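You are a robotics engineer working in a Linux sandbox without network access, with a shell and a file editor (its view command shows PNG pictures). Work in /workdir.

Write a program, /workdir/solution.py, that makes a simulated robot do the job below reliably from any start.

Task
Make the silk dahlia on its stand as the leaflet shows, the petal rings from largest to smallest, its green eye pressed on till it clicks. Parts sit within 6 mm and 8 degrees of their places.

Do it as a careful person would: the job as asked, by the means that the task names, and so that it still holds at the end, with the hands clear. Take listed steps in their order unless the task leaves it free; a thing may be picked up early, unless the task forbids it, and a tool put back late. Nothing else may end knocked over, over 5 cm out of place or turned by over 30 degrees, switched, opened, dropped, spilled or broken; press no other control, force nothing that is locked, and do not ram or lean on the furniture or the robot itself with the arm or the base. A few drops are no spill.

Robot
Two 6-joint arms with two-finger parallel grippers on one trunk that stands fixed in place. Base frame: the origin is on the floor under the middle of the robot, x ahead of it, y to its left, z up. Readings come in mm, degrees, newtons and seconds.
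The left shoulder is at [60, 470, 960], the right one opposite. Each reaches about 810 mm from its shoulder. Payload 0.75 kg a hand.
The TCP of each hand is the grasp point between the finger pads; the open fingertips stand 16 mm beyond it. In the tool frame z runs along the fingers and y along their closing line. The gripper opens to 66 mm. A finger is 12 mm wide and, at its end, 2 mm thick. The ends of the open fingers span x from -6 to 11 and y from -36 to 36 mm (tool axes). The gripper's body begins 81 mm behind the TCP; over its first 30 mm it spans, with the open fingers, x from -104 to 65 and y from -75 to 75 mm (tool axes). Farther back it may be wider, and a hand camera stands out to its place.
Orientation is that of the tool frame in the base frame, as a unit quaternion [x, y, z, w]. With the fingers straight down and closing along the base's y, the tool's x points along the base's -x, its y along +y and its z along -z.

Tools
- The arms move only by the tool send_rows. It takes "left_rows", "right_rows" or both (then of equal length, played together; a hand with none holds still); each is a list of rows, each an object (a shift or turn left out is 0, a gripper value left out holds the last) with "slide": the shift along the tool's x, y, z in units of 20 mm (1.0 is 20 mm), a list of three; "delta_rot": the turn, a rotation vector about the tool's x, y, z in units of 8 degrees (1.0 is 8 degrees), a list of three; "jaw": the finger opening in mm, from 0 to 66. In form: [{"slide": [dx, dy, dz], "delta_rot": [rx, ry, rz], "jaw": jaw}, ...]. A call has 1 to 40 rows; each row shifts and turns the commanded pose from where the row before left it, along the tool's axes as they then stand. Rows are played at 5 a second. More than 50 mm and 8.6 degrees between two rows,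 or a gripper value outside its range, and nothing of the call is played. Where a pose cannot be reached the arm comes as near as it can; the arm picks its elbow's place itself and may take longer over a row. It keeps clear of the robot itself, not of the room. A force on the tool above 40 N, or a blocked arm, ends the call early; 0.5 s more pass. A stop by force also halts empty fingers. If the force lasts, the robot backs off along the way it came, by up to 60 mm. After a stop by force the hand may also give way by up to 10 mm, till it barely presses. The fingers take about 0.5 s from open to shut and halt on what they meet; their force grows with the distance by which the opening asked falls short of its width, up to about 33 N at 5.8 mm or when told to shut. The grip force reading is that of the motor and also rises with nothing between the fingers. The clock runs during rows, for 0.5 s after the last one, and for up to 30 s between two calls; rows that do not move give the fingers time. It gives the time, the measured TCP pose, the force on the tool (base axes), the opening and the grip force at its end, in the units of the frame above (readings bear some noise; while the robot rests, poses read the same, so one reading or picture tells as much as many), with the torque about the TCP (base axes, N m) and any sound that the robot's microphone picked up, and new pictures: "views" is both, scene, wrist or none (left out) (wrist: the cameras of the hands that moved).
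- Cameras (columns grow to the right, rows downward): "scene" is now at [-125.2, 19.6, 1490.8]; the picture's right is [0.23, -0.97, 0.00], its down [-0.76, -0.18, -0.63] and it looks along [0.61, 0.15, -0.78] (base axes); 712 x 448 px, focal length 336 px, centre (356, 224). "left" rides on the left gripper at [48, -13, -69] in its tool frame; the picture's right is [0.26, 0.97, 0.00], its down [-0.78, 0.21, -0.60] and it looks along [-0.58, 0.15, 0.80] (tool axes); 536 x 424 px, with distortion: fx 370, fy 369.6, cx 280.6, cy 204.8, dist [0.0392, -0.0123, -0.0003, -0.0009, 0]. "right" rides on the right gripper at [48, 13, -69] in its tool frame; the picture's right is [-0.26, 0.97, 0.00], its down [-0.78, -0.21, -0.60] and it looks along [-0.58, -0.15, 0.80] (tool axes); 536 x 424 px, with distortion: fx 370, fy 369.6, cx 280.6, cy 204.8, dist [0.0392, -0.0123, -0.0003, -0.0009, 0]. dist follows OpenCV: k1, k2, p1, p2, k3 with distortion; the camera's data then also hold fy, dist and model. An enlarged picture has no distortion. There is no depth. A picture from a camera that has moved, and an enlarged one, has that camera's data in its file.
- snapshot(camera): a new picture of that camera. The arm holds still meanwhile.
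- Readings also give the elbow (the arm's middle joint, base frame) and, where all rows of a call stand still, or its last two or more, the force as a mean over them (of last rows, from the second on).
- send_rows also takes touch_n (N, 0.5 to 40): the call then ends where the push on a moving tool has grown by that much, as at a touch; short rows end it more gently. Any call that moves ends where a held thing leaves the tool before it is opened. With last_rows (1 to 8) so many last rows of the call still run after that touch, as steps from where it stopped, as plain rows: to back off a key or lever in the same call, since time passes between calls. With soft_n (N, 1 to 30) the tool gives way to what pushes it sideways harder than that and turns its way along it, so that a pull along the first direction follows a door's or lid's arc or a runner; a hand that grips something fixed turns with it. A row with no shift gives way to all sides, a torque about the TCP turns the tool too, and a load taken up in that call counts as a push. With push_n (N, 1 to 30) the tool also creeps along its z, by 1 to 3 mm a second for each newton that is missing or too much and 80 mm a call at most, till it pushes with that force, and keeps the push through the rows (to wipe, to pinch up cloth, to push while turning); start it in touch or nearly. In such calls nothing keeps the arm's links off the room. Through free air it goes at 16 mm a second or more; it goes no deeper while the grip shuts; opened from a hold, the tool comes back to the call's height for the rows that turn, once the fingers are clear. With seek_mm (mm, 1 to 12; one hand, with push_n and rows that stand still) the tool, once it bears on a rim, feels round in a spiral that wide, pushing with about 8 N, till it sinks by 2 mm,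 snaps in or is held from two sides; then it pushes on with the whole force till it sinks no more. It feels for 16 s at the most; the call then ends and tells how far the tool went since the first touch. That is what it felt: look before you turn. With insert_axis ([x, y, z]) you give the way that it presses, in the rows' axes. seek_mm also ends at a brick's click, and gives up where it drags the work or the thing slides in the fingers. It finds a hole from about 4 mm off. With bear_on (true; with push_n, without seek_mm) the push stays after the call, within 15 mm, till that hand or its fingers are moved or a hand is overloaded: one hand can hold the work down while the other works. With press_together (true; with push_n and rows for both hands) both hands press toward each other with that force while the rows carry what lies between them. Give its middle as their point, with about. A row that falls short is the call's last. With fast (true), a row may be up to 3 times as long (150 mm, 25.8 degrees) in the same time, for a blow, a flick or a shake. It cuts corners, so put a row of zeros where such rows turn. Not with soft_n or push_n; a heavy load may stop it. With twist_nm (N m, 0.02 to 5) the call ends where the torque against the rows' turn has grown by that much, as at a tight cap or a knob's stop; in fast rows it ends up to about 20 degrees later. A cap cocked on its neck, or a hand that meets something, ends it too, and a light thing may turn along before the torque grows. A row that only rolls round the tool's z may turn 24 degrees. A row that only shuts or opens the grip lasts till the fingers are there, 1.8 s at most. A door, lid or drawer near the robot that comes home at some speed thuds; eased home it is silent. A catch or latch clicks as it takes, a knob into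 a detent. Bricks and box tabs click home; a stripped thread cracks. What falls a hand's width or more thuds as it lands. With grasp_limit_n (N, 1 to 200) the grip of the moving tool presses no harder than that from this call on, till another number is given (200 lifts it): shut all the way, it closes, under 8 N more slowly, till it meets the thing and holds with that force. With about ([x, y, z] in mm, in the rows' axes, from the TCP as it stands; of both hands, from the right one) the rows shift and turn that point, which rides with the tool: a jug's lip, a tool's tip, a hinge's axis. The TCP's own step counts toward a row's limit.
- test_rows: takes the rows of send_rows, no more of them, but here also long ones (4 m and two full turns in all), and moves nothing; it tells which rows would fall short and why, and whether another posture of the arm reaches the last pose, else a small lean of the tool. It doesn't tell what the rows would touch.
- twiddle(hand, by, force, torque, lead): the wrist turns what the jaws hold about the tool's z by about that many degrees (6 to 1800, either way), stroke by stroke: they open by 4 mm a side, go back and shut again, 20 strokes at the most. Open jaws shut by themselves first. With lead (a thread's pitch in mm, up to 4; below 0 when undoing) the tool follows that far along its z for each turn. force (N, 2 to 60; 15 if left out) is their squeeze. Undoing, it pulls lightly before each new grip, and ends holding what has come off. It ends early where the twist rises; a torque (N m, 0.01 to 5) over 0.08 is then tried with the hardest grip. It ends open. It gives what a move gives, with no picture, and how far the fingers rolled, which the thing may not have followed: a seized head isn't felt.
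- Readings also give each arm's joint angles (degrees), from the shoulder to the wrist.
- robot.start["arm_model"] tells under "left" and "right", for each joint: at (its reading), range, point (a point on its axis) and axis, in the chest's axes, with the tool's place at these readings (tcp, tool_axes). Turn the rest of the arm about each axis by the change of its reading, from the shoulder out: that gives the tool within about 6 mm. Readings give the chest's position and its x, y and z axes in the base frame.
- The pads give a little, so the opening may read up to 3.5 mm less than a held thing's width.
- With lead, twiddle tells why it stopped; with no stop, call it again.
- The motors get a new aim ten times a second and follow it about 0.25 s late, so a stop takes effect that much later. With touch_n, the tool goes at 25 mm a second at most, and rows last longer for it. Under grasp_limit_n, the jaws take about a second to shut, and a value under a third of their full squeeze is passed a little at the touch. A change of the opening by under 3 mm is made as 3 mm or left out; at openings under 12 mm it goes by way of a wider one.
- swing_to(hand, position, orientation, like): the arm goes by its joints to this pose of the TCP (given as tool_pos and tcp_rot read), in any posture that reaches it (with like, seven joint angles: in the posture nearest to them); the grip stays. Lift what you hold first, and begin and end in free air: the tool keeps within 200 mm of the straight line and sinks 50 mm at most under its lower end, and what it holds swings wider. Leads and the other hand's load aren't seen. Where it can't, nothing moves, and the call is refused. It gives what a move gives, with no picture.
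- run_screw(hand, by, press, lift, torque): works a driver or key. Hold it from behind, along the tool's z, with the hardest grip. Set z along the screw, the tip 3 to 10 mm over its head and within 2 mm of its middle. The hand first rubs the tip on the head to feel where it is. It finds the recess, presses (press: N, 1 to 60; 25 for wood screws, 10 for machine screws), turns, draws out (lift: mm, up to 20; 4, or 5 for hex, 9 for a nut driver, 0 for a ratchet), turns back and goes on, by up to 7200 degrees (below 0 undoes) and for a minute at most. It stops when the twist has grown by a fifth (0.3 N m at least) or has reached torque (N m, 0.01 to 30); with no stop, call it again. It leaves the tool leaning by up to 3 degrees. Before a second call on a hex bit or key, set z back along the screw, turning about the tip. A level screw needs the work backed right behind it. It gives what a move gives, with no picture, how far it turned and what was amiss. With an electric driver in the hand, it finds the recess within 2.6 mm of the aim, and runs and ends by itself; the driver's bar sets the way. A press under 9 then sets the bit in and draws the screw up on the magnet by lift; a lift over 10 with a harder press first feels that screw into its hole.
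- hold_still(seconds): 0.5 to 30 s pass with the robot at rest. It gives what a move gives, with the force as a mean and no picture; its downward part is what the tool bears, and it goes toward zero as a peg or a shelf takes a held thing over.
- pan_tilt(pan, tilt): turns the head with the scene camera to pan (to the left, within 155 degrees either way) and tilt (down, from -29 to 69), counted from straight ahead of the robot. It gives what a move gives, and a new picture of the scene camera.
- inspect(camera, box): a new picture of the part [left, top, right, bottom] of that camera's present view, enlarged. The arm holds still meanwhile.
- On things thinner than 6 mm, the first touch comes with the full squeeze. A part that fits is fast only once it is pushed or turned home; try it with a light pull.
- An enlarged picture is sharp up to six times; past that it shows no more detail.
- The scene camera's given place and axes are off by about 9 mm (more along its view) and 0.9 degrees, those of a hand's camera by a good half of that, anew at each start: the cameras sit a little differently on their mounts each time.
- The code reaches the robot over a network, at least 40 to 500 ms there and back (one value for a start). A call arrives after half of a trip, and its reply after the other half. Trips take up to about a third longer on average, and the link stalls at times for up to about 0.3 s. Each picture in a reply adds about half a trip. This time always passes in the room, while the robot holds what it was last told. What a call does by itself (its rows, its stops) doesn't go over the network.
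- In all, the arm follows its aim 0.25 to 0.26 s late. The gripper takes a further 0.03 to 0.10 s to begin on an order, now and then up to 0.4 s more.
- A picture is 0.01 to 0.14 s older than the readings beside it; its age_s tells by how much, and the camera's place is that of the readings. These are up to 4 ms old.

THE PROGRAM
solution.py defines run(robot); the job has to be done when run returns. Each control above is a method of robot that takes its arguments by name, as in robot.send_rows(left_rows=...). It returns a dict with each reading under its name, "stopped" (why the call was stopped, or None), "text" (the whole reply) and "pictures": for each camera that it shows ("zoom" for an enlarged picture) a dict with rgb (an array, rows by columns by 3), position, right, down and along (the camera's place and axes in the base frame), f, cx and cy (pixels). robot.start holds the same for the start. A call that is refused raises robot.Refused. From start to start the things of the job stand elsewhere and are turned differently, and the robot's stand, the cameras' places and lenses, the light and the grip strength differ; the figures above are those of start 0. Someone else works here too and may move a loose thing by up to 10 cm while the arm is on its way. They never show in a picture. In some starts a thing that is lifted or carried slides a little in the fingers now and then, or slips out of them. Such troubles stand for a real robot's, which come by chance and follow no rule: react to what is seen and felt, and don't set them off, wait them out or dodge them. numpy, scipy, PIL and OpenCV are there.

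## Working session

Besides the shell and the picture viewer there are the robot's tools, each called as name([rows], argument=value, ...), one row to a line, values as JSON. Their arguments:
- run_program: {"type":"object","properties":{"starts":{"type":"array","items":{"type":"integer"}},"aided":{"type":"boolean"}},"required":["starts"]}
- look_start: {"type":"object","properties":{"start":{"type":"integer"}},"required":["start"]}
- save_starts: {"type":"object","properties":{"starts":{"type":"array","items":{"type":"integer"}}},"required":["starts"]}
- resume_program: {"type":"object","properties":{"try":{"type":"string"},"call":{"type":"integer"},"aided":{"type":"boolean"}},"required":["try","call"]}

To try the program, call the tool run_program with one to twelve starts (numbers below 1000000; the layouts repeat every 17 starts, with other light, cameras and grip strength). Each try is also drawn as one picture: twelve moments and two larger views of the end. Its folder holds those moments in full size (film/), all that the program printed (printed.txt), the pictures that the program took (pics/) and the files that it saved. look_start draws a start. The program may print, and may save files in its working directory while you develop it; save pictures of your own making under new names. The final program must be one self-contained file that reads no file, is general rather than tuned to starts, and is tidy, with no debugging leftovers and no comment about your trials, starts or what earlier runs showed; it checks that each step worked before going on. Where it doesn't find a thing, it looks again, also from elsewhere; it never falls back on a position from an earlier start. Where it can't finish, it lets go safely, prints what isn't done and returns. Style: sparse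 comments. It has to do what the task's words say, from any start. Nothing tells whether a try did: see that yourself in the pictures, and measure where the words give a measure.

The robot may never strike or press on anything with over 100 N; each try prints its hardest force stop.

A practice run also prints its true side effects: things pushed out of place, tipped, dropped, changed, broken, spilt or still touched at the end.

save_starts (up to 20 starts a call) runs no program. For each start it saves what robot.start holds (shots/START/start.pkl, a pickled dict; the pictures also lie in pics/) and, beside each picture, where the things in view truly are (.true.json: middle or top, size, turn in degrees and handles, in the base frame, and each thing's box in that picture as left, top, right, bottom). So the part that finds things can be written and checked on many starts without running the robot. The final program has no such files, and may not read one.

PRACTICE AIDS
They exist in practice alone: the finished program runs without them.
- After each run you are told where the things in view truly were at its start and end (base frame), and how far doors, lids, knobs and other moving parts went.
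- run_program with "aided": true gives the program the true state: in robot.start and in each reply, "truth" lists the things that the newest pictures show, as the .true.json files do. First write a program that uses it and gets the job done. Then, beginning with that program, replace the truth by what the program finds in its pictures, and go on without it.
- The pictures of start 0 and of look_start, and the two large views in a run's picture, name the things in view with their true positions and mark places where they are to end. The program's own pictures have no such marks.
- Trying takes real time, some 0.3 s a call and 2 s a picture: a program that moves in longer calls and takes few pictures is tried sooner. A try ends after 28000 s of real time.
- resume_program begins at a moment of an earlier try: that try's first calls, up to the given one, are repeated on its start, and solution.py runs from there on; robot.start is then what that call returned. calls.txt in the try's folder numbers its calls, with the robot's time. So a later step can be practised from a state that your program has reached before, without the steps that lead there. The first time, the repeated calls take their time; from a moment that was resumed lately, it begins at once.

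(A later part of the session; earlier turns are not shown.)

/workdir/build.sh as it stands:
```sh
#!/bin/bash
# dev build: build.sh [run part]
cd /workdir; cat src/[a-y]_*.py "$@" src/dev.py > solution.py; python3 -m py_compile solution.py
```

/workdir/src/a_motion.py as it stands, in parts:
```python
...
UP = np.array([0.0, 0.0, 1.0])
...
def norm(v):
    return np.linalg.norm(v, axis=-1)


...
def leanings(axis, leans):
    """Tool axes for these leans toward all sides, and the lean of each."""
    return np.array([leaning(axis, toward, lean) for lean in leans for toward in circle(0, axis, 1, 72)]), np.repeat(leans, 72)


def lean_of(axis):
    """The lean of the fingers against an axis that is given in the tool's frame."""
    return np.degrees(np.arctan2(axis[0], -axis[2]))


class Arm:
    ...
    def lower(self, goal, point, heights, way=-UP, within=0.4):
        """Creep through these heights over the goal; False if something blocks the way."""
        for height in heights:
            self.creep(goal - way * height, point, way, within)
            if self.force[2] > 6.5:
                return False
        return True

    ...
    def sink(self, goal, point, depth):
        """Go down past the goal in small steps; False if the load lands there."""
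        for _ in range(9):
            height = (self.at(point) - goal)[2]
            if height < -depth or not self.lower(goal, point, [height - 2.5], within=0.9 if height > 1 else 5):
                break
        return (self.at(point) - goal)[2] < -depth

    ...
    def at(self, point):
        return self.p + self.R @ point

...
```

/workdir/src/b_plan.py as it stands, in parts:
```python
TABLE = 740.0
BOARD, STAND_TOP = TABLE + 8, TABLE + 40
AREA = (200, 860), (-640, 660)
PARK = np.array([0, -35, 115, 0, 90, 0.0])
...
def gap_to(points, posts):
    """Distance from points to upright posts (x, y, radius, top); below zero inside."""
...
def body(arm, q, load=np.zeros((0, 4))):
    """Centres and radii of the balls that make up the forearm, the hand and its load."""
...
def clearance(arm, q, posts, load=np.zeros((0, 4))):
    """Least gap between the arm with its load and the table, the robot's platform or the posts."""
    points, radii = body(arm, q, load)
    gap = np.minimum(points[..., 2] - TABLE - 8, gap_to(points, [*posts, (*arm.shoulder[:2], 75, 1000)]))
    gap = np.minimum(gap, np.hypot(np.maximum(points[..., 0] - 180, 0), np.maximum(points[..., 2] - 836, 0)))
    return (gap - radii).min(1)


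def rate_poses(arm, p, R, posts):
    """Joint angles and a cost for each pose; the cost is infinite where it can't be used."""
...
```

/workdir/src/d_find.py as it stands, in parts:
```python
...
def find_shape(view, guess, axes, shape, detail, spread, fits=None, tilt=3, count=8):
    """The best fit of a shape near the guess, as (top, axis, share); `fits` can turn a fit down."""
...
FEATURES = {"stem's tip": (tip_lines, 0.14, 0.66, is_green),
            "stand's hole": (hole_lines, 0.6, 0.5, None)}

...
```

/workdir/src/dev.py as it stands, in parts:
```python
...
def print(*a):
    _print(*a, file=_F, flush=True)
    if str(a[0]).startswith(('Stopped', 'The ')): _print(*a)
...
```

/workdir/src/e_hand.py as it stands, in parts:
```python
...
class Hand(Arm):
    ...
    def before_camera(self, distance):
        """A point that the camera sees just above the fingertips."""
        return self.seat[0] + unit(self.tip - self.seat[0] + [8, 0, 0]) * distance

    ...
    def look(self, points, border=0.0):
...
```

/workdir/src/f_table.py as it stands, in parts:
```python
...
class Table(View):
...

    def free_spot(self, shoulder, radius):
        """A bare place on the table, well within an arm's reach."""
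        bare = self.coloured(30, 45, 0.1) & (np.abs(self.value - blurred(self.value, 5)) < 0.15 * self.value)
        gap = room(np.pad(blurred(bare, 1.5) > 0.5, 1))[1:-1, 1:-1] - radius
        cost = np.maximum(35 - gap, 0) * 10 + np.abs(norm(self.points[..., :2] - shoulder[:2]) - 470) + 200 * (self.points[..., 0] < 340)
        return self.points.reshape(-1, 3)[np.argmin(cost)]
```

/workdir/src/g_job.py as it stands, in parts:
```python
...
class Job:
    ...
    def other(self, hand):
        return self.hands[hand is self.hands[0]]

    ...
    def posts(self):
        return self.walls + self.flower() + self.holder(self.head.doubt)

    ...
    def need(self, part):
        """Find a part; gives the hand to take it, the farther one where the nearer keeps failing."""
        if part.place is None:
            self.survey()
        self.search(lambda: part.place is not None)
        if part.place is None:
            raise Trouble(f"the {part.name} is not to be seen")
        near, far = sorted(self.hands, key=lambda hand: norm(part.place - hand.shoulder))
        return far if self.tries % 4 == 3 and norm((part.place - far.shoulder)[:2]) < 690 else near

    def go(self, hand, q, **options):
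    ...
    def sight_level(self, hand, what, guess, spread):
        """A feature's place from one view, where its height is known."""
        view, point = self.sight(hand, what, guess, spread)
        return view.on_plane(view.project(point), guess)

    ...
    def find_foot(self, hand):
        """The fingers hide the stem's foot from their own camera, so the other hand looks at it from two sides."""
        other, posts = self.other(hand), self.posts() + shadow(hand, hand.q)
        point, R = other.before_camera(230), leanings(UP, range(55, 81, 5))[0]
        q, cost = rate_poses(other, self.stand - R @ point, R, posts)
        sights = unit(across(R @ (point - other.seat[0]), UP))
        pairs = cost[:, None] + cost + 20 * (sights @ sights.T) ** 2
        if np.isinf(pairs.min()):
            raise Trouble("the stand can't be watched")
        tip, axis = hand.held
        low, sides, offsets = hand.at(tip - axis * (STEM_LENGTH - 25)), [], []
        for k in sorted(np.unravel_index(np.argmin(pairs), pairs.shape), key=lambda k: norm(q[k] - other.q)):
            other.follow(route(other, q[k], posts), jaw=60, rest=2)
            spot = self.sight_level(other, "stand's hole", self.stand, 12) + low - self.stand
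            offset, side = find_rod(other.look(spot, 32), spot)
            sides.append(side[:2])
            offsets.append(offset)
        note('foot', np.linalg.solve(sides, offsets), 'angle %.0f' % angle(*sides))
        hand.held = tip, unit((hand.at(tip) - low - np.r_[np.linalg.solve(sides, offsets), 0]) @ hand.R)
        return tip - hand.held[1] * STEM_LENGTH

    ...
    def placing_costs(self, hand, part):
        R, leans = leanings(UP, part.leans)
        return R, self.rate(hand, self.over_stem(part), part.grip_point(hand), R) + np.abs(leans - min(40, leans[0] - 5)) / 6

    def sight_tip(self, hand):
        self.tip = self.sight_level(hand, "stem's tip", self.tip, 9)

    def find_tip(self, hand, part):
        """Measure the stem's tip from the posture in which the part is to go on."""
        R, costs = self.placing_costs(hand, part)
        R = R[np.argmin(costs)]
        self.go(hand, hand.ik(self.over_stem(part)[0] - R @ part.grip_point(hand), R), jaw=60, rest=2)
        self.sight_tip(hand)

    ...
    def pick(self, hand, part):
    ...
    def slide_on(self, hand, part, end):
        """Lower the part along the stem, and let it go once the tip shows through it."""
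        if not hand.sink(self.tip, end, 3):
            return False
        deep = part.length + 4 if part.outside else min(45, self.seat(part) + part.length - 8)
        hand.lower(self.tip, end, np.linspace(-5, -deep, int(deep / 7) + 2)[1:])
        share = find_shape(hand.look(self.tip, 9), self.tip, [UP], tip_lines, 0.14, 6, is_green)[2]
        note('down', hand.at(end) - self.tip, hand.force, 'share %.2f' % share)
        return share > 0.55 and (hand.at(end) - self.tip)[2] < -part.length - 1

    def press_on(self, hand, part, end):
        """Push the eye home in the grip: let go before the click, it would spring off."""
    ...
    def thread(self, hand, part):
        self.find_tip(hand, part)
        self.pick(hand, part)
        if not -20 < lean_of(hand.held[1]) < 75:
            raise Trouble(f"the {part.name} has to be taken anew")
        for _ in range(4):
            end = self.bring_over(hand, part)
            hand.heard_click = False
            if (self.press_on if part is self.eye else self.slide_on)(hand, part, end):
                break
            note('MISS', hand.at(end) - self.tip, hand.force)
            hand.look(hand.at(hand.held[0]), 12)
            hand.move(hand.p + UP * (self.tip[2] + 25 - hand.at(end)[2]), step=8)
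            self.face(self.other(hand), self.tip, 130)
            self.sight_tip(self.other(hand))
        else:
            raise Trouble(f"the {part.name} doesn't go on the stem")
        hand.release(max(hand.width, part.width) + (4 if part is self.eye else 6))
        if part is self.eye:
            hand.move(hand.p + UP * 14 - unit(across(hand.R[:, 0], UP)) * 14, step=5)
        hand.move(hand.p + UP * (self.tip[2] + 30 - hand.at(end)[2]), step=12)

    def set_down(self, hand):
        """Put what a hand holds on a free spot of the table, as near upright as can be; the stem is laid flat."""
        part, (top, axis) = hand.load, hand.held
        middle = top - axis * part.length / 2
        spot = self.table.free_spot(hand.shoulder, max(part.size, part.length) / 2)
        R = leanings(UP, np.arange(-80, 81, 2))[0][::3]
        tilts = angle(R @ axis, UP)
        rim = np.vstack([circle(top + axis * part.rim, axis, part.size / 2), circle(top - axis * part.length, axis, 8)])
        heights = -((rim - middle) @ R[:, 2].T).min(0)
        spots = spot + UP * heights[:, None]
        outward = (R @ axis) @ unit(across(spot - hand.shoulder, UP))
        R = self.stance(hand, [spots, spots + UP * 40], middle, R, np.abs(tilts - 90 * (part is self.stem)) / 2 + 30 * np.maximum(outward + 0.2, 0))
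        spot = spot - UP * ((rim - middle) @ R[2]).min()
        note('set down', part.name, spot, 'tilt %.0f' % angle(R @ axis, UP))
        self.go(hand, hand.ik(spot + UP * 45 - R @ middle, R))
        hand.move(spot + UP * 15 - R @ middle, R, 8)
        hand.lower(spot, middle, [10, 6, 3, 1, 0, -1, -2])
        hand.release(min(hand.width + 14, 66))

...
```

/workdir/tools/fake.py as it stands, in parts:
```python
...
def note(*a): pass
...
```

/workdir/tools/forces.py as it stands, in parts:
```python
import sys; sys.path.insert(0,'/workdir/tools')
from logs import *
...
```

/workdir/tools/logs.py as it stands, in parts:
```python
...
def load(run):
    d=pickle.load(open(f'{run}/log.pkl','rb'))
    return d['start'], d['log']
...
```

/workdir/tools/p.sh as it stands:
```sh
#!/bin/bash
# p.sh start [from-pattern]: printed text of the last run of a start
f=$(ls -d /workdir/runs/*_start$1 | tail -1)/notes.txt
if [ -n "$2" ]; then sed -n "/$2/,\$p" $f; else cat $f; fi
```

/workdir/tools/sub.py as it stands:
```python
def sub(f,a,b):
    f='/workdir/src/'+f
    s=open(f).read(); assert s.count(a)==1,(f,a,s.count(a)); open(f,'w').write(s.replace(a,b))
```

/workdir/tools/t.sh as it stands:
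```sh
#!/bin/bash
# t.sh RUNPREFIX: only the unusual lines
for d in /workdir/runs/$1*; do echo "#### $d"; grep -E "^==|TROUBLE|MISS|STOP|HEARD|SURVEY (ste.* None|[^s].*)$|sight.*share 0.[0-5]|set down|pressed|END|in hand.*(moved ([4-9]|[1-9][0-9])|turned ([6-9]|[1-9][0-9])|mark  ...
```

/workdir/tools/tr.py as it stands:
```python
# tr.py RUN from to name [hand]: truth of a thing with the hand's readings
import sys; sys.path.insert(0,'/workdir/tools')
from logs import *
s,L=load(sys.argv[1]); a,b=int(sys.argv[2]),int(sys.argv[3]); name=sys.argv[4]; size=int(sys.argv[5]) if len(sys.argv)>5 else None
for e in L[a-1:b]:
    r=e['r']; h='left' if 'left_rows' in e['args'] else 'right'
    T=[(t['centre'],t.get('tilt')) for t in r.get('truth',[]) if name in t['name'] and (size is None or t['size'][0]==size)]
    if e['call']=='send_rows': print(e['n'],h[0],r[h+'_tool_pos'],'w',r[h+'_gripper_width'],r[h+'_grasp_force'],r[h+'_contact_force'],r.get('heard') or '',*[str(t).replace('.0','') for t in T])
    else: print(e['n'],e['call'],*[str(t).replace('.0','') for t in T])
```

```bash
cd /workdir && cat tools/sub.py && cat > /tmp/e.py <<'E'
import sys; sys.path.insert(0,'/workdir/tools')
from sub import sub
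P,F,T,J='src/b_plan.py','src/d_find.py','src/f_table.py','src/g_job.py'
sub(P,'AREA = (200, 860), (-640, 660)','AREA = (200, 1000), (-650, 660)')
sub(P,'''    """Least gap between the arm with its load and the table, the robot's platform or the posts."""
    points, radii = body(arm, q, load)
    gap = np.minimum(points[..., 2] - TABLE - 8, gap_to(points, [*posts, (*arm.shoulder[:2], 75, 1000)]))
    gap = np.minimum(gap, np.hypot(np.maximum(points[..., 0] - 180, 0), np.maximum(points[..., 2] - 836, 0)))
    return (gap - radii).min(1)''','''    """Least gap between the arm with its load and the table, the wall, the robot's platform or the posts."""
    points, radii = body(arm, q, load)
    x, y, z = np.moveaxis(points, -1, 0)
    platform = np.hypot(np.maximum(x - 180, 0), np.maximum(z - 836, 0))
    gap = np.min([z - BOARD, y - AREA[1][0], platform, gap_to(points, [*posts, (*arm.shoulder[:2], 75, 1000)])], 0)
    return (gap - radii).min(1)''')
sub(F,'(hole_lines, 0.6, 0.5, None)','(hole_lines, 0.6, 0.42, None)')
sub(T,'''    def free_spot(self, shoulder, radius):
        """A bare place on the table, well within an arm's reach."""''','''    def free_spot(self, hands, radius):
        """A bare place on the table, well within these hands' reach."""''')
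sub(T,'''        cost = np.maximum(35 - gap, 0) * 10 + np.abs(norm(self.points[..., :2] - shoulder[:2]) - 470) + 200 * (self.points[..., 0] < 340)
''','''        reach = np.max([np.abs(norm(self.points[..., :2] - hand.shoulder[:2]) - 470) for hand in hands], 0)
        cost = np.maximum(35 - gap, 0) * 10 + reach + 200 * (self.points[..., 0] < 340) + 2 * np.maximum(-440 - self.points[..., 1], 0)
''')
sub(J,'''        """Find a part; gives the hand to take it, the farther one where the nearer keeps failing."""''','''        """Find a part; gives the hand to take it, the farther one where the nearer doesn't serve."""''')
sub(J,'''        return far if self.tries % 4 == 3 and norm((part.place - far.shoulder)[:2]) < 690 else near
''','''        serves = self.tries % 4 != 3 and self.can_place(near, part)
        return near if serves or norm((part.place - far.shoulder)[:2]) > 690 else far
''')
sub(J,'''        point, R = other.before_camera(230), leanings(UP, range(55, 81, 5))[0]
        q, cost = rate_poses(other, self.stand - R @ point, R, posts)''','''        point, R = other.before_camera(230), leanings(UP, range(55, 81, 5))[0]
        q, cost = rate_poses(other, self.stand + UP * 25 - R @ point, R, posts)''')
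sub(J,'''    def sight_tip(self, hand):
        self.tip = self.sight_level(hand, "stem's tip", self.tip, 9)
''','''    def can_place(self, hand, part):
        return part is self.stem or np.isfinite(self.placing_costs(hand, part)[1].min())

    def sight_tip(self, hand):
        self.tip = self.sight_level(hand, "stem's tip", self.tip, 25 if self.tries > 1 else 9)
''')
sub(J,'''        hand.lower(self.tip, end, np.linspace(-5, -deep, int(deep / 7) + 2)[1:])
        share = find_shape(hand.look(self.tip, 9), self.tip, [UP], tip_lines, 0.14, 6, is_green)[2]
        note('down', hand.at(end) - self.tip, hand.force, 'share %.2f' % share)
        return share > 0.55 and (hand.at(end) - self.tip)[2] < -part.length - 1
''','''        hand.lower(self.tip, end, np.linspace(-5, -deep, int(deep / 7) + 2)[1:])
        through = hand.sink(self.tip, end, part.length + 1)
        share = find_shape(hand.look(self.tip, 9), self.tip, [UP], tip_lines, 0.14, 6, is_green)[2]
        note('down', hand.at(end) - self.tip, hand.force, 'share %.2f' % share)
        return through and share > 0.55
''')
sub(J,'''        self.find_tip(hand, part)
        self.pick(hand, part)
        if not -20 < lean_of(hand.held[1]) < 75:
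''','''        direct = self.can_place(hand, part)
        if direct:
            self.find_tip(hand, part)
        self.pick(hand, part)
        if not (direct and -20 < lean_of(hand.held[1]) < 75):
''')
sub(J,'''        spot = self.table.free_spot(hand.shoulder, max(part.size, part.length) / 2)''','''        spot = self.table.free_spot([hand] if self.can_place(hand, part) else self.hands, max(part.size, part.length) / 2)''')
E
python3 /tmp/e.py && ./build.sh
```

```text
def sub(f,a,b):
    f='/workdir/src/'+f
    s=open(f).read(); assert s.count(a)==1,(f,a,s.count(a)); open(f,'w').write(s.replace(a,b))Traceback (most recent call last):
  File "/tmp/e.py", line 4, in <module>
    sub(P,'AREA = (200, 860), (-640, 660)','AREA = (200, 1000), (-650, 660)')
    ~~~^^^^^^^^^^^^^^^^^^^^^^^^^^^^^^^^^^^^^^^^^^^^^^^^^^^^^^^^^^^^^^^^^^^^^^
  File "/workdir/tools/sub.py", line 3, in sub
    s=open(f).read(); assert s.count(a)==1,(f,a,s.count(a)); open(f,'w').write(s.replace(a,b))
      ~~~~^^^
FileNotFoundError: [Errno 2] No such file or directory: '/workdir/src/src/b_plan.py'
```

run_program(starts=[51,53,55,57,62,69,78,75], aided=true)

```text
start 51: the program ran to its end; ended at 473 s after 262 calls; force stops 0; side effects: none; picture: runs/043_start51/film.png
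truly, at the start (base frame, mm): flower stand middle [484.0, -75.0, 760.0], turned 155.0 degrees; dahlia stem middle [652.0, -358.0, 837.0], turned -90.0 degrees; dahlia leaf collar middle [613.0, -240.0, 757.0], turned -90.0 degrees; dahlia leaf collar middle [710.0, -249.0, 757.0], turned 178.0 degrees; dahlia calyx middle [520.0, -244.0, 754.0], turned -176.0 degrees; petal ring middle [636.0, 403.0, 751.0], turned 94.0 degrees; petal ring middle [502.0, 157.0, 757.0], turned 125.0 degrees; petal ring middle [457.0, 392.0, 760.0], turned 159.0 degrees; petal ring middle [661.0, 165.0, 761.0], turned 29.0 degrees; petal ring middle [436.0, -332.0, 762.0], turned -141.0 degrees; petal ring middle [714.0, -317.0, 760.0], turned 15.0 degrees; stamen crown middle [552.0, -406.0, 752.0], turned 108.0 degrees; flower eye middle [502.0, -316.0, 755.0], turned -178.0 degrees; dahlia trimmings board middle [565.0, -280.0, 757.0], turned -90.0 degrees; dahlia parts board middle [567.0, 278.0, 747.0], turned -93.0 degrees
truly, at the end (base frame, mm): flower stand middle [484.0, -75.0, 760.0], turned 155.0 degrees; dahlia stem middle [652.0, -358.0, 837.0], turned -90.0 degrees; dahlia leaf collar middle [613.0, -240.0, 757.0], turned -90.0 degrees; dahlia leaf collar middle [710.0, -249.0, 757.0], turned 178.0 degrees; dahlia calyx middle [520.0, -244.0, 754.0], turned -176.0 degrees; petal ring middle [636.0, 403.0, 751.0], turned 94.0 degrees; petal ring middle [502.0, 157.0, 757.0], turned 125.0 degrees; petal ring middle [457.0, 392.0, 760.0], turned 159.0 degrees; petal ring middle [661.0, 165.0, 761.0], turned 29.0 degrees; petal ring middle [436.0, -332.0, 762.0], turned -141.0 degrees; petal ring middle [714.0, -317.0, 760.0], turned 15.0 degrees; stamen crown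 middle [552.0, -406.0, 752.0], turned 108.0 degrees; flower eye middle [502.0, -316.0, 755.0], turned -178.0 degrees
Stopped, as the stem's tip is not where it was expected. Not in place: stem, first leaf collar, second leaf collar, calyx, 124 mm ring, 110 mm ring, 96 mm ring, 82 mm ring, 62 mm ring, 48 mm ring, stamen crown, eye.

start 53: the program ran to its end; ended at 1194 s after 778 calls; force stops 0; side effects: none; picture: runs/043_start53/film.png
truly, at the start (base frame, mm): flower stand middle [486.0, 19.0, 760.0], turned 12.0 degrees; dahlia stem middle [557.0, -357.0, 837.0], turned -85.0 degrees; dahlia leaf collar middle [531.0, -148.0, 751.0], turned -73.0 degrees; dahlia leaf collar middle [600.0, -186.0, 757.0], turned -76.0 degrees; dahlia calyx middle [531.0, -261.0, 754.0], turned -49.0 degrees; petal ring middle [546.0, 415.0, 754.0], turned 118.0 degrees; petal ring middle [350.0, 174.0, 756.0], turned -91.0 degrees; petal ring middle [315.0, 353.0, 758.0], turned -79.0 degrees; petal ring middle [541.0, 198.0, 761.0], turned -84.0 degrees; petal ring middle [321.0, -212.0, 762.0], turned -65.0 degrees; petal ring middle [379.0, -329.0, 760.0], turned -65.0 degrees; stamen crown middle [391.0, -391.0, 755.0], turned 117.0 degrees; flower eye middle [536.0, -320.0, 755.0], turned 82.0 degrees; dahlia trimmings board middle [464.0, -286.0, 757.0], turned -85.0 degrees; dahlia parts board middle [471.0, 299.0, 747.0], turned -91.0 degrees
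truly, at the end (base frame, mm): flower stand middle [486.0, 19.0, 760.0], turned 12.0 degrees; dahlia leaf collar middle [487.0, 21.0, 829.0], turned -25.0 degrees; dahlia leaf collar middle [486.0, 19.0, 811.0], turned -27.0 degrees; petal ring middle [487.0, 21.0, 856.0], turned -129.0 degrees; petal ring middle [488.0, 21.0, 869.0], turned 28.0 degrees; petal ring middle [488.0, 21.0, 881.0], turned 116.0 degrees; petal ring middle [488.0, 21.0, 891.0], turned 25.0 degrees; petal ring middle [488.0, 22.0, 900.0], turned 105.0 degrees; petal ring middle [488.0, 22.0, 907.0], turned 77.0 degrees; stamen crown middle [488.0, 22.0, 911.0], turned -42.0 degrees; flower eye middle [488.0, 22.0, 921.0], turned -169.0 degrees; dahlia parts board middle [471.0, 299.0, 747.0], turned -91.0 degrees; dahlia trimmings board middle [464.0, -286.0, 757.0], turned -85.0 degrees

start 55: the program ran to its end; ended at 1144 s after 769 calls; force stops 0; side effects: none; picture: runs/043_start55/film.png
truly, at the start (base frame, mm): flower stand middle [424.0, 56.0, 760.0], turned -79.0 degrees; dahlia stem middle [552.0, -358.0, 837.0], turned -90.0 degrees; dahlia leaf collar middle [331.0, -198.0, 757.0], turned -51.0 degrees; dahlia leaf collar middle [629.0, -363.0, 750.0], turned 121.0 degrees; dahlia calyx middle [499.0, -215.0, 754.0], turned -71.0 degrees; petal ring middle [497.0, 380.0, 754.0], turned -93.0 degrees; petal ring middle [308.0, 212.0, 758.0], turned 86.0 degrees; petal ring middle [322.0, 419.0, 760.0], turned -175.0 degrees; petal ring middle [446.0, 226.0, 761.0], turned 35.0 degrees; petal ring middle [592.0, -167.0, 762.0], turned -107.0 degrees; petal ring middle [377.0, -298.0, 760.0], turned -77.0 degrees; stamen crown middle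 [534.0, -398.0, 755.0], turned -158.0 degrees; flower eye middle [480.0, -369.0, 755.0], turned 17.0 degrees; dahlia trimmings board middle [465.0, -280.0, 757.0], turned -90.0 degrees; dahlia parts board middle [446.0, 306.0, 747.0], turned -93.0 degrees
truly, at the end (base frame, mm): flower stand middle [424.0, 56.0, 760.0], turned -79.0 degrees; dahlia leaf collar middle [423.0, 56.0, 811.0], turned 156.0 degrees; dahlia leaf collar middle [422.0, 55.0, 829.0], turned 157.0 degrees; petal ring middle [422.0, 55.0, 856.0], turned 23.0 degrees; petal ring middle [421.0, 55.0, 869.0], turned 131.0 degrees; petal ring middle [421.0, 54.0, 881.0], turned -112.0 degrees; petal ring middle [421.0, 54.0, 891.0], turned -117.0 degrees; petal ring middle [420.0, 54.0, 900.0], turned -51.0 degrees; petal ring middle [420.0, 54.0, 907.0], turned 142.0 degrees; stamen crown middle [420.0, 54.0, 911.0], turned 177.0 degrees; flower eye middle [421.0, 54.0, 921.0], turned 165.0 degrees; dahlia parts board middle [446.0, 306.0, 747.0], turned -93.0 degrees; dahlia trimmings board middle [466.0, -280.0, 757.0], turned -90.0 degrees

start 57: the program ran to its end; ended at 1188 s after 721 calls; force stops 0; side effects: none; picture: runs/043_start57/film.png
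truly, at the start (base frame, mm): flower stand middle [440.0, -38.0, 760.0], turned -58.0 degrees; dahlia stem middle [552.0, -358.0, 837.0], turned -90.0 degrees; dahlia leaf collar middle [513.0, -240.0, 757.0], turned -90.0 degrees; dahlia leaf collar middle [594.0, -199.0, 757.0], turned -117.0 degrees; dahlia calyx middle [445.0, -200.0, 754.0], turned -90.0 degrees; petal ring middle [625.0, 350.0, 748.0], turned 108.0 degrees; petal ring middle [327.0, 261.0, 758.0], turned 83.0 degrees; petal ring middle [447.0, 400.0, 760.0], turned 42.0 degrees; petal ring middle [447.0, 241.0, 761.0], turned 71.0 degrees; petal ring middle [312.0, -147.0, 755.0], turned 174.0 degrees; petal ring middle [627.0, -316.0, 754.0], turned -18.0 degrees; stamen crown middle [591.0, -390.0, 755.0], turned 95.0 degrees; dahlia parts board middle [450.0, 330.0, 747.0], turned -94.0 degrees; dahlia trimmings board middle [465.0, -280.0, 757.0], turned -90.0 degrees
truly, at the end (base frame, mm): flower stand middle [440.0, -38.0, 760.0], turned -58.0 degrees; dahlia leaf collar middle [439.0, -37.0, 811.0], turned -72.0 degrees; petal ring middle [439.0, -36.0, 856.0], turned 55.0 degrees; petal ring middle [440.0, -35.0, 869.0], turned -122.0 degrees; petal ring middle [439.0, -34.0, 881.0], turned -167.0 degrees; petal ring middle [440.0, -35.0, 891.0], turned -93.0 degrees; petal ring middle [439.0, -34.0, 900.0], turned 28.0 degrees; petal ring middle [439.0, -34.0, 907.0], turned -36.0 degrees; stamen crown middle [439.0, -34.0, 911.0], turned -26.0 degrees; flower eye middle [439.0, -34.0, 921.0], turned 115.0 degrees; dahlia parts board middle [450.0, 330.0, 747.0], turned -94.0 degrees; dahlia trimmings board middle [465.0, -280.0, 757.0], turned -90.0 degrees

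start 62: the program ran to its end; ended at 1401 s after 825 calls; force stops 0; side effects: none; picture: runs/043_start62/film.png
truly, at the start (base frame, mm): flower stand middle [474.0, 111.0, 760.0], turned 25.0 degrees; dahlia stem middle [555.0, -268.0, 837.0], turned -87.0 degrees; dahlia leaf collar middle [510.0, -153.0, 757.0], turned -87.0 degrees; dahlia leaf collar middle [592.0, -116.0, 757.0], turned -81.0 degrees; dahlia calyx middle [449.0, -154.0, 754.0], turned -98.0 degrees; petal ring middle [602.0, 438.0, 754.0], turned 14.0 degrees; petal ring middle [392.0, 307.0, 758.0], turned 163.0 degrees; petal ring middle [443.0, 448.0, 760.0], turned 51.0 degrees; petal ring middle [538.0, 287.0, 761.0], turned 74.0 degrees; petal ring middle [316.0, -93.0, 762.0], turned 150.0 degrees; petal ring middle [364.0, -217.0, 760.0], turned 142.0 degrees; stamen crown middle [507.0, -266.0, 755.0], turned -44.0 degrees; flower eye middle [592.0, -307.0, 755.0], turned -112.0 degrees; dahlia trimmings board middle [464.0, -195.0, 757.0], turned -87.0 degrees; dahlia parts board middle [464.0, 335.0, 747.0], turned -96.0 degrees
truly, at the end (base frame, mm): flower stand middle [474.0, 111.0, 760.0], turned 25.0 degrees; dahlia leaf collar middle [474.0, 113.0, 829.0], turned -23.0 degrees; dahlia leaf collar middle [474.0, 112.0, 811.0], turned -23.0 degrees; petal ring middle [474.0, 114.0, 856.0], turned 16.0 degrees; petal ring middle [474.0, 114.0, 869.0], turned 9.0 degrees; petal ring middle [474.0, 114.0, 881.0], turned -79.0 degrees; petal ring middle [475.0, 114.0, 891.0], turned -111.0 degrees; petal ring middle [475.0, 115.0, 900.0], turned 46.0 degrees; petal ring middle [475.0, 115.0, 907.0], turned 18.0 degrees; stamen crown middle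 [475.0, 115.0, 911.0], turned 64.0 degrees; flower eye middle [475.0, 115.0, 921.0], turned -133.0 degrees; dahlia parts board middle [464.0, 335.0, 747.0], turned -96.0 degrees

start 69: the program ran to its end; ended at 1446 s after 771 calls; force stops 0; side effects: none; picture: runs/043_start69/film.png
truly, at the start (base frame, mm): flower stand middle [397.0, -22.0, 760.0], turned 150.0 degrees; dahlia stem middle [570.0, -413.0, 837.0], turned -90.0 degrees; dahlia leaf collar middle [532.0, -295.0, 757.0], turned -90.0 degrees; dahlia leaf collar middle [599.0, -295.0, 757.0], turned -90.0 degrees; dahlia calyx middle [464.0, -254.0, 754.0], turned -90.0 degrees; petal ring middle [564.0, 324.0, 754.0], turned -108.0 degrees; petal ring middle [366.0, 146.0, 758.0], turned -164.0 degrees; petal ring middle [299.0, 351.0, 757.0], turned -160.0 degrees; petal ring middle [561.0, 175.0, 761.0], turned -135.0 degrees; petal ring middle [349.0, -265.0, 762.0], turned 27.0 degrees; petal ring middle [418.0, -447.0, 760.0], turned 105.0 degrees; stamen crown middle [523.0, -434.0, 755.0], turned 156.0 degrees; flower eye middle [593.0, -478.0, 747.0], turned -56.0 degrees; dahlia trimmings board middle [483.0, -334.0, 757.0], turned -90.0 degrees; dahlia parts board middle [452.0, 232.0, 747.0], turned -93.0 degrees; dahlia leaflet middle [753.0, -85.0, 873.0], turned -89.0 degrees
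truly, at the end (base frame, mm): flower stand middle [397.0, -22.0, 760.0], turned 150.0 degrees; dahlia leaf collar middle [397.0, -24.0, 811.0], turned -132.0 degrees; dahlia leaf collar middle [396.0, -24.0, 829.0], turned 48.0 degrees; petal ring middle [397.0, -25.0, 856.0], turned -150.0 degrees; petal ring middle [397.0, -25.0, 869.0], turned -124.0 degrees; petal ring middle [396.0, -25.0, 881.0], turned 27.0 degrees; petal ring middle [396.0, -25.0, 891.0], turned 80.0 degrees; petal ring middle [396.0, -26.0, 900.0], turned 142.0 degrees; petal ring middle [396.0, -26.0, 907.0], turned -109.0 degrees; stamen crown middle [396.0, -26.0, 911.0], turned -154.0 degrees; flower eye middle [396.0, -26.0, 921.0], turned 128.0 degrees; dahlia trimmings board middle [480.0, -336.0, 757.0], turned -90.0 degrees

start 78: the program ran to its end; ended at 360 s after 243 calls; force stops 0; side effects: none; picture: runs/043_start78/film.png
truly, at the start (base frame, mm): flower stand middle [467.0, 85.0, 760.0], turned 151.0 degrees; dahlia stem middle [555.0, -283.0, 837.0], turned -96.0 degrees; dahlia leaf collar middle [529.0, -161.0, 757.0], turned -96.0 degrees; dahlia leaf collar middle [595.0, -168.0, 757.0], turned -96.0 degrees; dahlia calyx middle [323.0, -116.0, 750.0], turned 93.0 degrees; petal ring middle [558.0, 495.0, 754.0], turned -89.0 degrees; petal ring middle [348.0, 314.0, 758.0], turned 106.0 degrees; petal ring middle [340.0, 507.0, 760.0], turned -24.0 degrees; petal ring middle [481.0, 334.0, 761.0], turned 122.0 degrees; petal ring middle [333.0, -201.0, 762.0], turned 72.0 degrees; petal ring middle [393.0, -319.0, 754.0], turned -158.0 degrees; stamen crown middle [459.0, -306.0, 755.0], turned 175.0 degrees; flower eye middle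 [589.0, -255.0, 755.0], turned 40.0 degrees; dahlia trimmings board middle [477.0, -196.0, 757.0], turned -96.0 degrees
truly, at the end (base frame, mm): flower stand middle [487.0, 12.0, 760.0], turned 152.0 degrees; dahlia stem middle [555.0, -283.0, 837.0], turned -96.0 degrees; dahlia leaf collar middle [529.0, -161.0, 757.0], turned -96.0 degrees; dahlia leaf collar middle [595.0, -168.0, 757.0], turned -96.0 degrees; dahlia calyx middle [323.0, -116.0, 750.0], turned 93.0 degrees; petal ring middle [558.0, 495.0, 754.0], turned -89.0 degrees; petal ring middle [348.0, 314.0, 758.0], turned 106.0 degrees; petal ring middle [340.0, 507.0, 760.0], turned -24.0 degrees; petal ring middle [481.0, 334.0, 761.0], turned 122.0 degrees; petal ring middle [333.0, -201.0, 762.0], turned 72.0 degrees; petal ring middle [393.0, -319.0, 754.0], turned -158.0 degrees; stamen crown middle [459.0, -306.0, 755.0], turned 175.0 degrees; dahlia parts board middle [434.0, 401.0, 747.0], turned -87.0 degrees
Stopped, as the stand's hole is not where it was expected. Not in place: stem, first leaf collar, second leaf collar, calyx, 124 mm ring, 110 mm ring, 96 mm ring, 82 mm ring, 62 mm ring, 48 mm ring, stamen crown, eye.

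start 75: the program ran to its end; ended at 396 s after 231 calls; force stops 0; side effects: none; picture: runs/043_start75/film.png
truly, at the start (base frame, mm): flower stand middle [414.0, 54.0, 760.0], turned -13.0 degrees; dahlia stem middle [602.0, -308.0, 837.0], turned -90.0 degrees; dahlia leaf collar middle [569.0, -196.0, 757.0], turned 77.0 degrees; dahlia leaf collar middle [630.0, -190.0, 757.0], turned -90.0 degrees; dahlia calyx middle [495.0, -150.0, 754.0], turned -90.0 degrees; petal ring middle [661.0, 471.0, 754.0], turned -36.0 degrees; petal ring middle [476.0, 274.0, 758.0], turned 125.0 degrees; petal ring middle [484.0, 468.0, 760.0], turned -73.0 degrees; petal ring middle [360.0, 418.0, 754.0], turned -19.0 degrees; petal ring middle [385.0, -97.0, 755.0], turned 111.0 degrees; petal ring middle [411.0, -363.0, 753.0], turned 60.0 degrees; stamen crown middle [459.0, -254.0, 755.0], turned -123.0 degrees; flower eye middle [641.0, -313.0, 755.0], turned 131.0 degrees; dahlia trimmings board middle [515.0, -230.0, 757.0], turned -90.0 degrees
truly, at the end (base frame, mm): flower stand middle [410.0, -5.0, 760.0], turned -14.0 degrees; dahlia stem middle [602.0, -308.0, 837.0], turned -90.0 degrees; dahlia leaf collar middle [569.0, -196.0, 757.0], turned 77.0 degrees; dahlia leaf collar middle [630.0, -190.0, 757.0], turned -90.0 degrees; dahlia calyx middle [495.0, -150.0, 754.0], turned -90.0 degrees; petal ring middle [661.0, 471.0, 754.0], turned -36.0 degrees; petal ring middle [476.0, 274.0, 758.0], turned 125.0 degrees; petal ring middle [484.0, 468.0, 760.0], turned -73.0 degrees; petal ring middle [360.0, 418.0, 754.0], turned -19.0 degrees; petal ring middle [385.0, -95.0, 755.0], turned 109.0 degrees; petal ring middle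 [411.0, -363.0, 753.0], turned 60.0 degrees; stamen crown middle [459.0, -254.0, 755.0], turned -123.0 degrees; dahlia parts board middle [531.0, 381.0, 747.0], turned -90.0 degrees
Stopped, as the stand's hole is not where it was expected. Not in place: stem, first leaf collar, second leaf collar, calyx, 124 mm ring, 110 mm ring, 96 mm ring, 82 mm ring, 62 mm ring, 48 mm ring, stamen crown, eye.
```

```bash
cd /workdir && sed -i "s#P,F,T,J=.*#P,F,T,J='b_plan.py','d_find.py','f_table.py','g_job.py'#" /tmp/e.py && python3 /tmp/e.py && ./build.sh
cat > tools/jumps.py <<'E'
# things that jump between two sightings while no hand holds them
import sys; sys.path.insert(0,'/workdir/tools')
from logs import *
for d in sorted(sum([glob.glob('runs/'+a+'*') for a in sys.argv[1:]],[])):
    try: s,L=load(d)
    except Exception: continue
    last={}
    for i,e in enumerate(L):
        T=e['r'].get('truth',[])
        for t in T:
            key=(t['name'],round(max(t['size'])/4)) if 'ring' in t['name'] else (t['name'],)
            if 'collar' in t['name']: continue
            c=np.array(t['centre'])
            if key in last and c[2]<770 and last[key][0][2]<770 and np.linalg.norm(c-last[key][0])>20 and e['n']-last[key][1]<12:
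                r=next(x['r'] for x in L[i::-1] if 'left_tool_pos' in x['r'])
                print(d,key,last[key][1],e['n'],'t',r['t'],last[key][0],'->',c,'hand dist',[int(np.linalg.norm(r[h+'_tool_pos']-last[key][0])) for h in ('left','right')])
            last[key]=c,e['n']
E
python3 tools/jumps.py 03 04; tools/t.sh 043 | grep -v "sight\|not where it was exp" | head -70
```

```text
runs/039_start18 ('flower eye',) 687 688 t 944.5 [ 593. -478.  747.] -> [ 548. -515.  747.] hand dist [1062, 62]
runs/039_start18 ('flower eye',) 688 689 t 946.2 [ 548. -515.  747.] -> [ 528. -530.  747.] hand dist [1082, 63]
runs/041_start37 ('flower eye',) 719 720 t 1160.7 [ 477. -354.  755.] -> [ 496. -345.  755.] hand dist [922, 59]
runs/041_start37 ('flower eye',) 720 721 t 1162.7 [ 496. -345.  755.] -> [ 538. -325.  755.] hand dist [919, 41]
runs/042_start49 ('stamen crown',) 624 625 t 976.5 [ 486. -279.  755.] -> [ 520. -216.  755.] hand dist [850, 66]
runs/042_start52 ('flower eye',) 762 763 t 1448.5 [ 534. -524.  748.] -> [ 471. -489.  748.] hand dist [1088, 62]
runs/043_start53 ('petal ring', 12) 591 592 t 909.5 [ 379. -329.  760.] -> [ 410. -245.  760.] hand dist [872, 65]
runs/043_start69 ('flower eye',) 688 689 t 1296.5 [ 527. -526.  748.] -> [ 466. -482.  748.] hand dist [1085, 78]
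runs/043_start75 ('flower stand',) 94 95 t 192.8 [414.  54. 760.] -> [410.  -5. 760.] hand dist [86, 642]
runs/043_start78 ('flower stand',) 99 100 t 177.8 [467.  85. 760.] -> [487.  12. 760.] hand dist [553, 680]
#### /workdir/runs/043_start51
== set_stem []
END calls 262 cpu 46
#### /workdir/runs/043_start53
== put_on ['48 mm ring']
  [609] TROUBLE the 48 mm ring is not where it was seen
  [629] NOTE stand moved [-28.89  -4.08   0.  ] [-0.44 -0.51  0.  ]
== put_on ['eye']
  [768] pressed [  0.03  -0.78 -12.44] [0.4 0.3 9. ]
END calls 778 cpu 77
#### /workdir/runs/043_start55
== set_stem []
  [140] TROUBLE the stem's foot is not to be seen
  [204] MISS
== put_on ['eye']
  [759] pressed [  0.24  -0.34 -10.88] [1.6 1.4 9.5]
END calls 769 cpu 70
#### /workdir/runs/043_start57
== put_on ['eye']
  [711] pressed [  0.37   0.27 -11.37] [ 1.2  3.4 13.1]
END calls 721 cpu 66
#### /workdir/runs/043_start62
== set_stem []
  [160] MISS
== put_on ['124 mm ring']
  [385] STOP stopped in row 4 (left hand): the held thing left the tool; the commanded pose is now the measured one
  [385] TROUBLE stopped in row 4 (left hand): the held thing left the tool; the commanded pose is now the measured one
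== put_on ['110 mm ring']
  [468] STOP stopped in row 5 (left hand): the held thing left the tool; the commanded pose is now the measured one
  [468] TROUBLE stopped in row 5 (left hand): the held thing left the tool; the commanded pose is now the measured one
== put_on ['eye']
  [815] pressed [ -0.14  -0.4  -10.91] [ 2.2  1.9 11.3]
END calls 825 cpu 73
#### /workdir/runs/043_start69
== put_on ['eye']
  [658] TROUBLE the eye has to be taken anew
  [663] set down eye [ 527.5  -518.5   749.22] tilt 101
  [706] TROUBLE the eye is not where it was seen
  [761] pressed [ -0.37   0.28 -11.12] [ 0.3  2.3 11.8]
END calls 771 cpu 75
#### /workdir/runs/043_start75
== align []
END calls 231 cpu 38
#### /workdir/runs/043_start78
== align []
END calls 243 cpu 39
```

```bash
cd /workdir && tools/p.sh 62 "124 mm ring'" | head -40 | cut -c1-150; python3 tools/tr.py runs/043_start62 381 392 ring 124 | cut -c1-150;  python3 tools/tr.py runs/043_start62 464 472 ring 110 | cut -c1-150; python3 tools/tr.py runs/042_start34 392 400 ring 124 | cut -c1-150
```

```text
== put_on ['124 mm ring']
  [369]    view [ 3.35  2.22 -2.66] tilt 0 17 mark 0.92
  [372]    view [ 3.35  1.78 -2.86] tilt 0 55 mark 1.00
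  [380] at [-0.09  0.53 -0.9 ] up 0.7 [-3.   1.   1.4] True tilt 0 lean 38
  [382] in hand [ 3.46  0.26 16.94] moved 1.8 turned 0.8 lean 38.2 side 0.0 seen 38.7 0.2 mark 0.88 12.2
  [384] in hand [ 3.53  0.26 16.85] moved 0.1 turned 0.0 lean 38.2 side 0.0 seen 37.7 0.0 mark 0.95 12.2
  [385] STOP stopped in row 4 (left hand): the held thing left the tool; the commanded pose is now the measured one
  [385] TROUBLE stopped in row 4 (left hand): the held thing left the tool; the commanded pose is now the measured one
  [405]    view [ 4.65  3.35 -3.67] tilt 15 28 mark 0.95
  [408]    view [ 4.62  2.66 -3.99] tilt 15 80 mark 0.97
  [417] at [-0.09  0.17  0.76] up -0.7 [-0.1 -0.2  1.2] True tilt 15 lean 26
  [419] in hand [ 2.18  0.19 13.77] moved 0.4 turned 0.5 lean 26.4 side 0.0 seen 25.9 0.9 mark 0.88 12.5
  [421] in hand [ 2.16  0.18 13.87] moved 0.1 turned 0.0 lean 26.4 side 0.0 seen 25.6 -1.0 mark 0.74 12.5
  [423] in hand [ 2.11  0.19 14.02] moved 0.2 turned 0.0 lean 26.4 side 0.0 seen 25.5 -0.5 mark 0.94 12.5
  [429] in hand [ 2.14  0.18 13.95] moved 0.1 turned 0.0 lean 26.4 side 0.0 seen 25.5 0.2 mark 0.90 12.5
  [443] down [  0.21  -0.77 -44.61] [ 0.4 -0.6  1.4] share 0.90
  [447] top 124 mm ring dz 1.7 miss 0.1 share 0.85
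== put_on ['110 mm ring']
  [452]    view [-2.18  3.63 -0.71] tilt 2 18 mark 0.98
  [455]    view [-2.22  3.15 -0.96] tilt 2 63 mark 0.99
  [463] at [-0.36  0.69 -0.72] up 0.3 [-2.1  1.1  1.9] True tilt 0 lean 38
  [465] in hand [ 5.33  0.18 16.69] moved 2.6 turned 0.6 lean 39.0 side 0.0 seen 39.8 -1.4 mark 0.99 12.2
  [467] in hand [ 5.37  0.17 16.59] moved 0.1 turned 0.0 lean 39.0 side 0.0 seen 39.3 -1.2 mark 0.95 12.2
  [468] STOP stopped in row 5 (left hand): the held thing left the tool; the commanded pose is now the measured one
  [468] TROUBLE stopped in row 5 (left hand): the held thing left the tool; the commanded pose is now the measured one
  [488]    view [-2.    4.09 -0.73] tilt 0 15 mark 1.00
  [491]    view [-2.1   3.66 -1.36] tilt 1 68 mark 1.00
  [500] at [ 0.02  0.03 -0.5 ] up 0.4 [-1.8  0.6  1.6] True tilt 0 lean 38
  [502] in hand [ 2.45  0.2  13.93] moved 0.5 turned 0.6 lean 36.9 side 0.0 seen 36.7 0.1 mark 0.66 12.9
  [504] in hand [ 2.47  0.19 13.91] moved 0.0 turned 0.0 lean 36.9 side 0.0 seen 36.8 -0.1 mark 0.66 12.9
  [507] in hand [ 2.43  0.18 13.83] moved 0.1 turned 0.0 lean 36.9 side 0.0 seen 37.2 -0.1 mark 0.92 12.9
  [513] in hand [ 2.39  0.19 13.91] moved 0.1 turned 0.0 lean 36.9 side 0.0 seen 36.9 -0.2 mark 0.97 12.9
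  [525] down [ -0.92   0.37 -44.94] [-0.3 -1.   1.7] share 0.81
  [529] top 110 mm ring dz 1.0 miss 0.1 share 0.82
== put_on ['96 mm ring']
  [534]    view [-0.62  3.69 -1.43] tilt 1 17 mark 0.96
  [537]    view [-0.52  3.62 -1.96] tilt 1 70 mark 1.00
  [547] at [-0.03  0.08 -0.1 ] up 0.1 [0.1 0.2 2.2] True tilt 0 lean 33
  [549] in hand [ 2.15  0.26 14.86] moved 0.4 turned 0.1 lean 32.4 side 0.0 seen 31.9 -0.4 mark 0.91 12.9
  [551] in hand [ 2.2   0.24 14.74] moved 0.1 turned 0.0 lean 32.4 side 0.0 seen 31.7 -0.5 mark 0.90 12.5
381 l [598.3, 432.5, 767.3] w 12.2 12.4 [-1.2, -0.7, 1.1]  ([603, 440, 754], 1)
382 inspect ([604, 440, 754], 1)
383 l [596.7, 432.3, 790.4] w 12.2 12.8 [4.1, -1.2, -2.6]  ([601, 440, 777], 0)
384 inspect ([601, 440, 777], 0)
385 l [597.5, 430.5, 877.2] w 0.0 26.0 [-0.5, 0.1, -2.5]  ([599, 446, 753], 15)
386 l [597.8, 430.1, 877.9] w 0.0 25.8 [3.5, -0.7, 0.8]  ([599, 446, 753], 15)
387 l [597.6, 429.8, 877.6] w 22.1 0.1 [0.3, -0.3, -0.3]  ([599, 446, 753], 15)
388 l [601.0, 429.5, 924.0] w 22.1 0.0 [1.3, -0.6, -2.6]  ([599, 446, 753], 15)
389 r [259.2, -460.4, 1096.6] w 60.4 0.0 [0.7, 0.5, 0.7]  ([599, 446, 753], 15)
390 r [259.2, -460.4, 1096.6] w 60.4 0.0 [-0.3, 0.3, 0.6]  ([599, 446, 753], 15)
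391 r [261.9, -460.4, 1128.3] w 60.4 0.0 [-1.3, 1.1, -2.9]  ([599, 446, 753], 15)
392 r [261.4, -459.3, 1098.3] w 60.4 0.0 [2.3, -0.2, 2.7]  ([599, 446, 753], 15)
464 l [403.0, 303.3, 771.1] w 12.2 12.3 [0.2, 0.3, 3.7]  ([390, 308, 758], 3)
465 inspect ([390, 308, 758], 3)
466 l [402.7, 303.3, 798.3] w 12.2 16.5 [4.4, -3.1, -3.1]  ([389, 308, 785], 2)
467 inspect ([389, 308, 785], 2)
468 l [402.4, 302.7, 895.2] w 0.0 25.8 [0.2, 0.9, -2.3]  ([384, 309, 758], 1)
469 l [402.3, 302.6, 895.4] w 0.0 25.9 [0.8, 0.5, 0.1]  ([384, 309, 758], 0)
470 l [402.3, 302.6, 895.4] w 22.1 0.0 [0.8, 0.0, 0.2]  ([384, 309, 758], 0)
471 l [401.2, 301.5, 931.3] w 22.1 0.2 [0.4, -1.3, -2.4]  ([384, 309, 758], 0)
472 r [260.9, -459.2, 1097.1] w 60.4 0.0 [-0.6, -1.0, -0.5]  ([384, 309, 758], 0)
392 l [629.5, 401.6, 762.6] w 12.9 15.0 [-6.2, 1.8, 2.8]  ([635, 403, 751], 13)
393 inspect ([635, 403, 751], 13)
394 l [628.6, 402.1, 789.3] w 12.9 15.3 [7.1, -2.7, -3.1]  ([634, 404, 778], 13)
395 inspect ([634, 404, 778], 13)
396 l [631.1, 337.6, 997.4] w 0.0 0.1 [1.8, -0.2, 0.6] thud ([657, 354, 756], 8)
397 l [631.1, 337.6, 997.4] w 0.0 0.2 [0.5, -0.3, 0.9]  ([657, 354, 756], 8)
398 l [631.1, 337.6, 997.3] w 21.8 0.0 [2.1, -1.2, 1.3]  ([657, 354, 756], 8)
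399 l [632.3, 337.5, 1048.4] w 21.8 0.1 [-8.8, 3.3, -2.7]  ([657, 354, 756], 8)
400 r [269.4, -476.4, 1095.5] w 59.6 0.0 [0.0, 0.2, 0.8]  ([657, 354, 756], 8)
```

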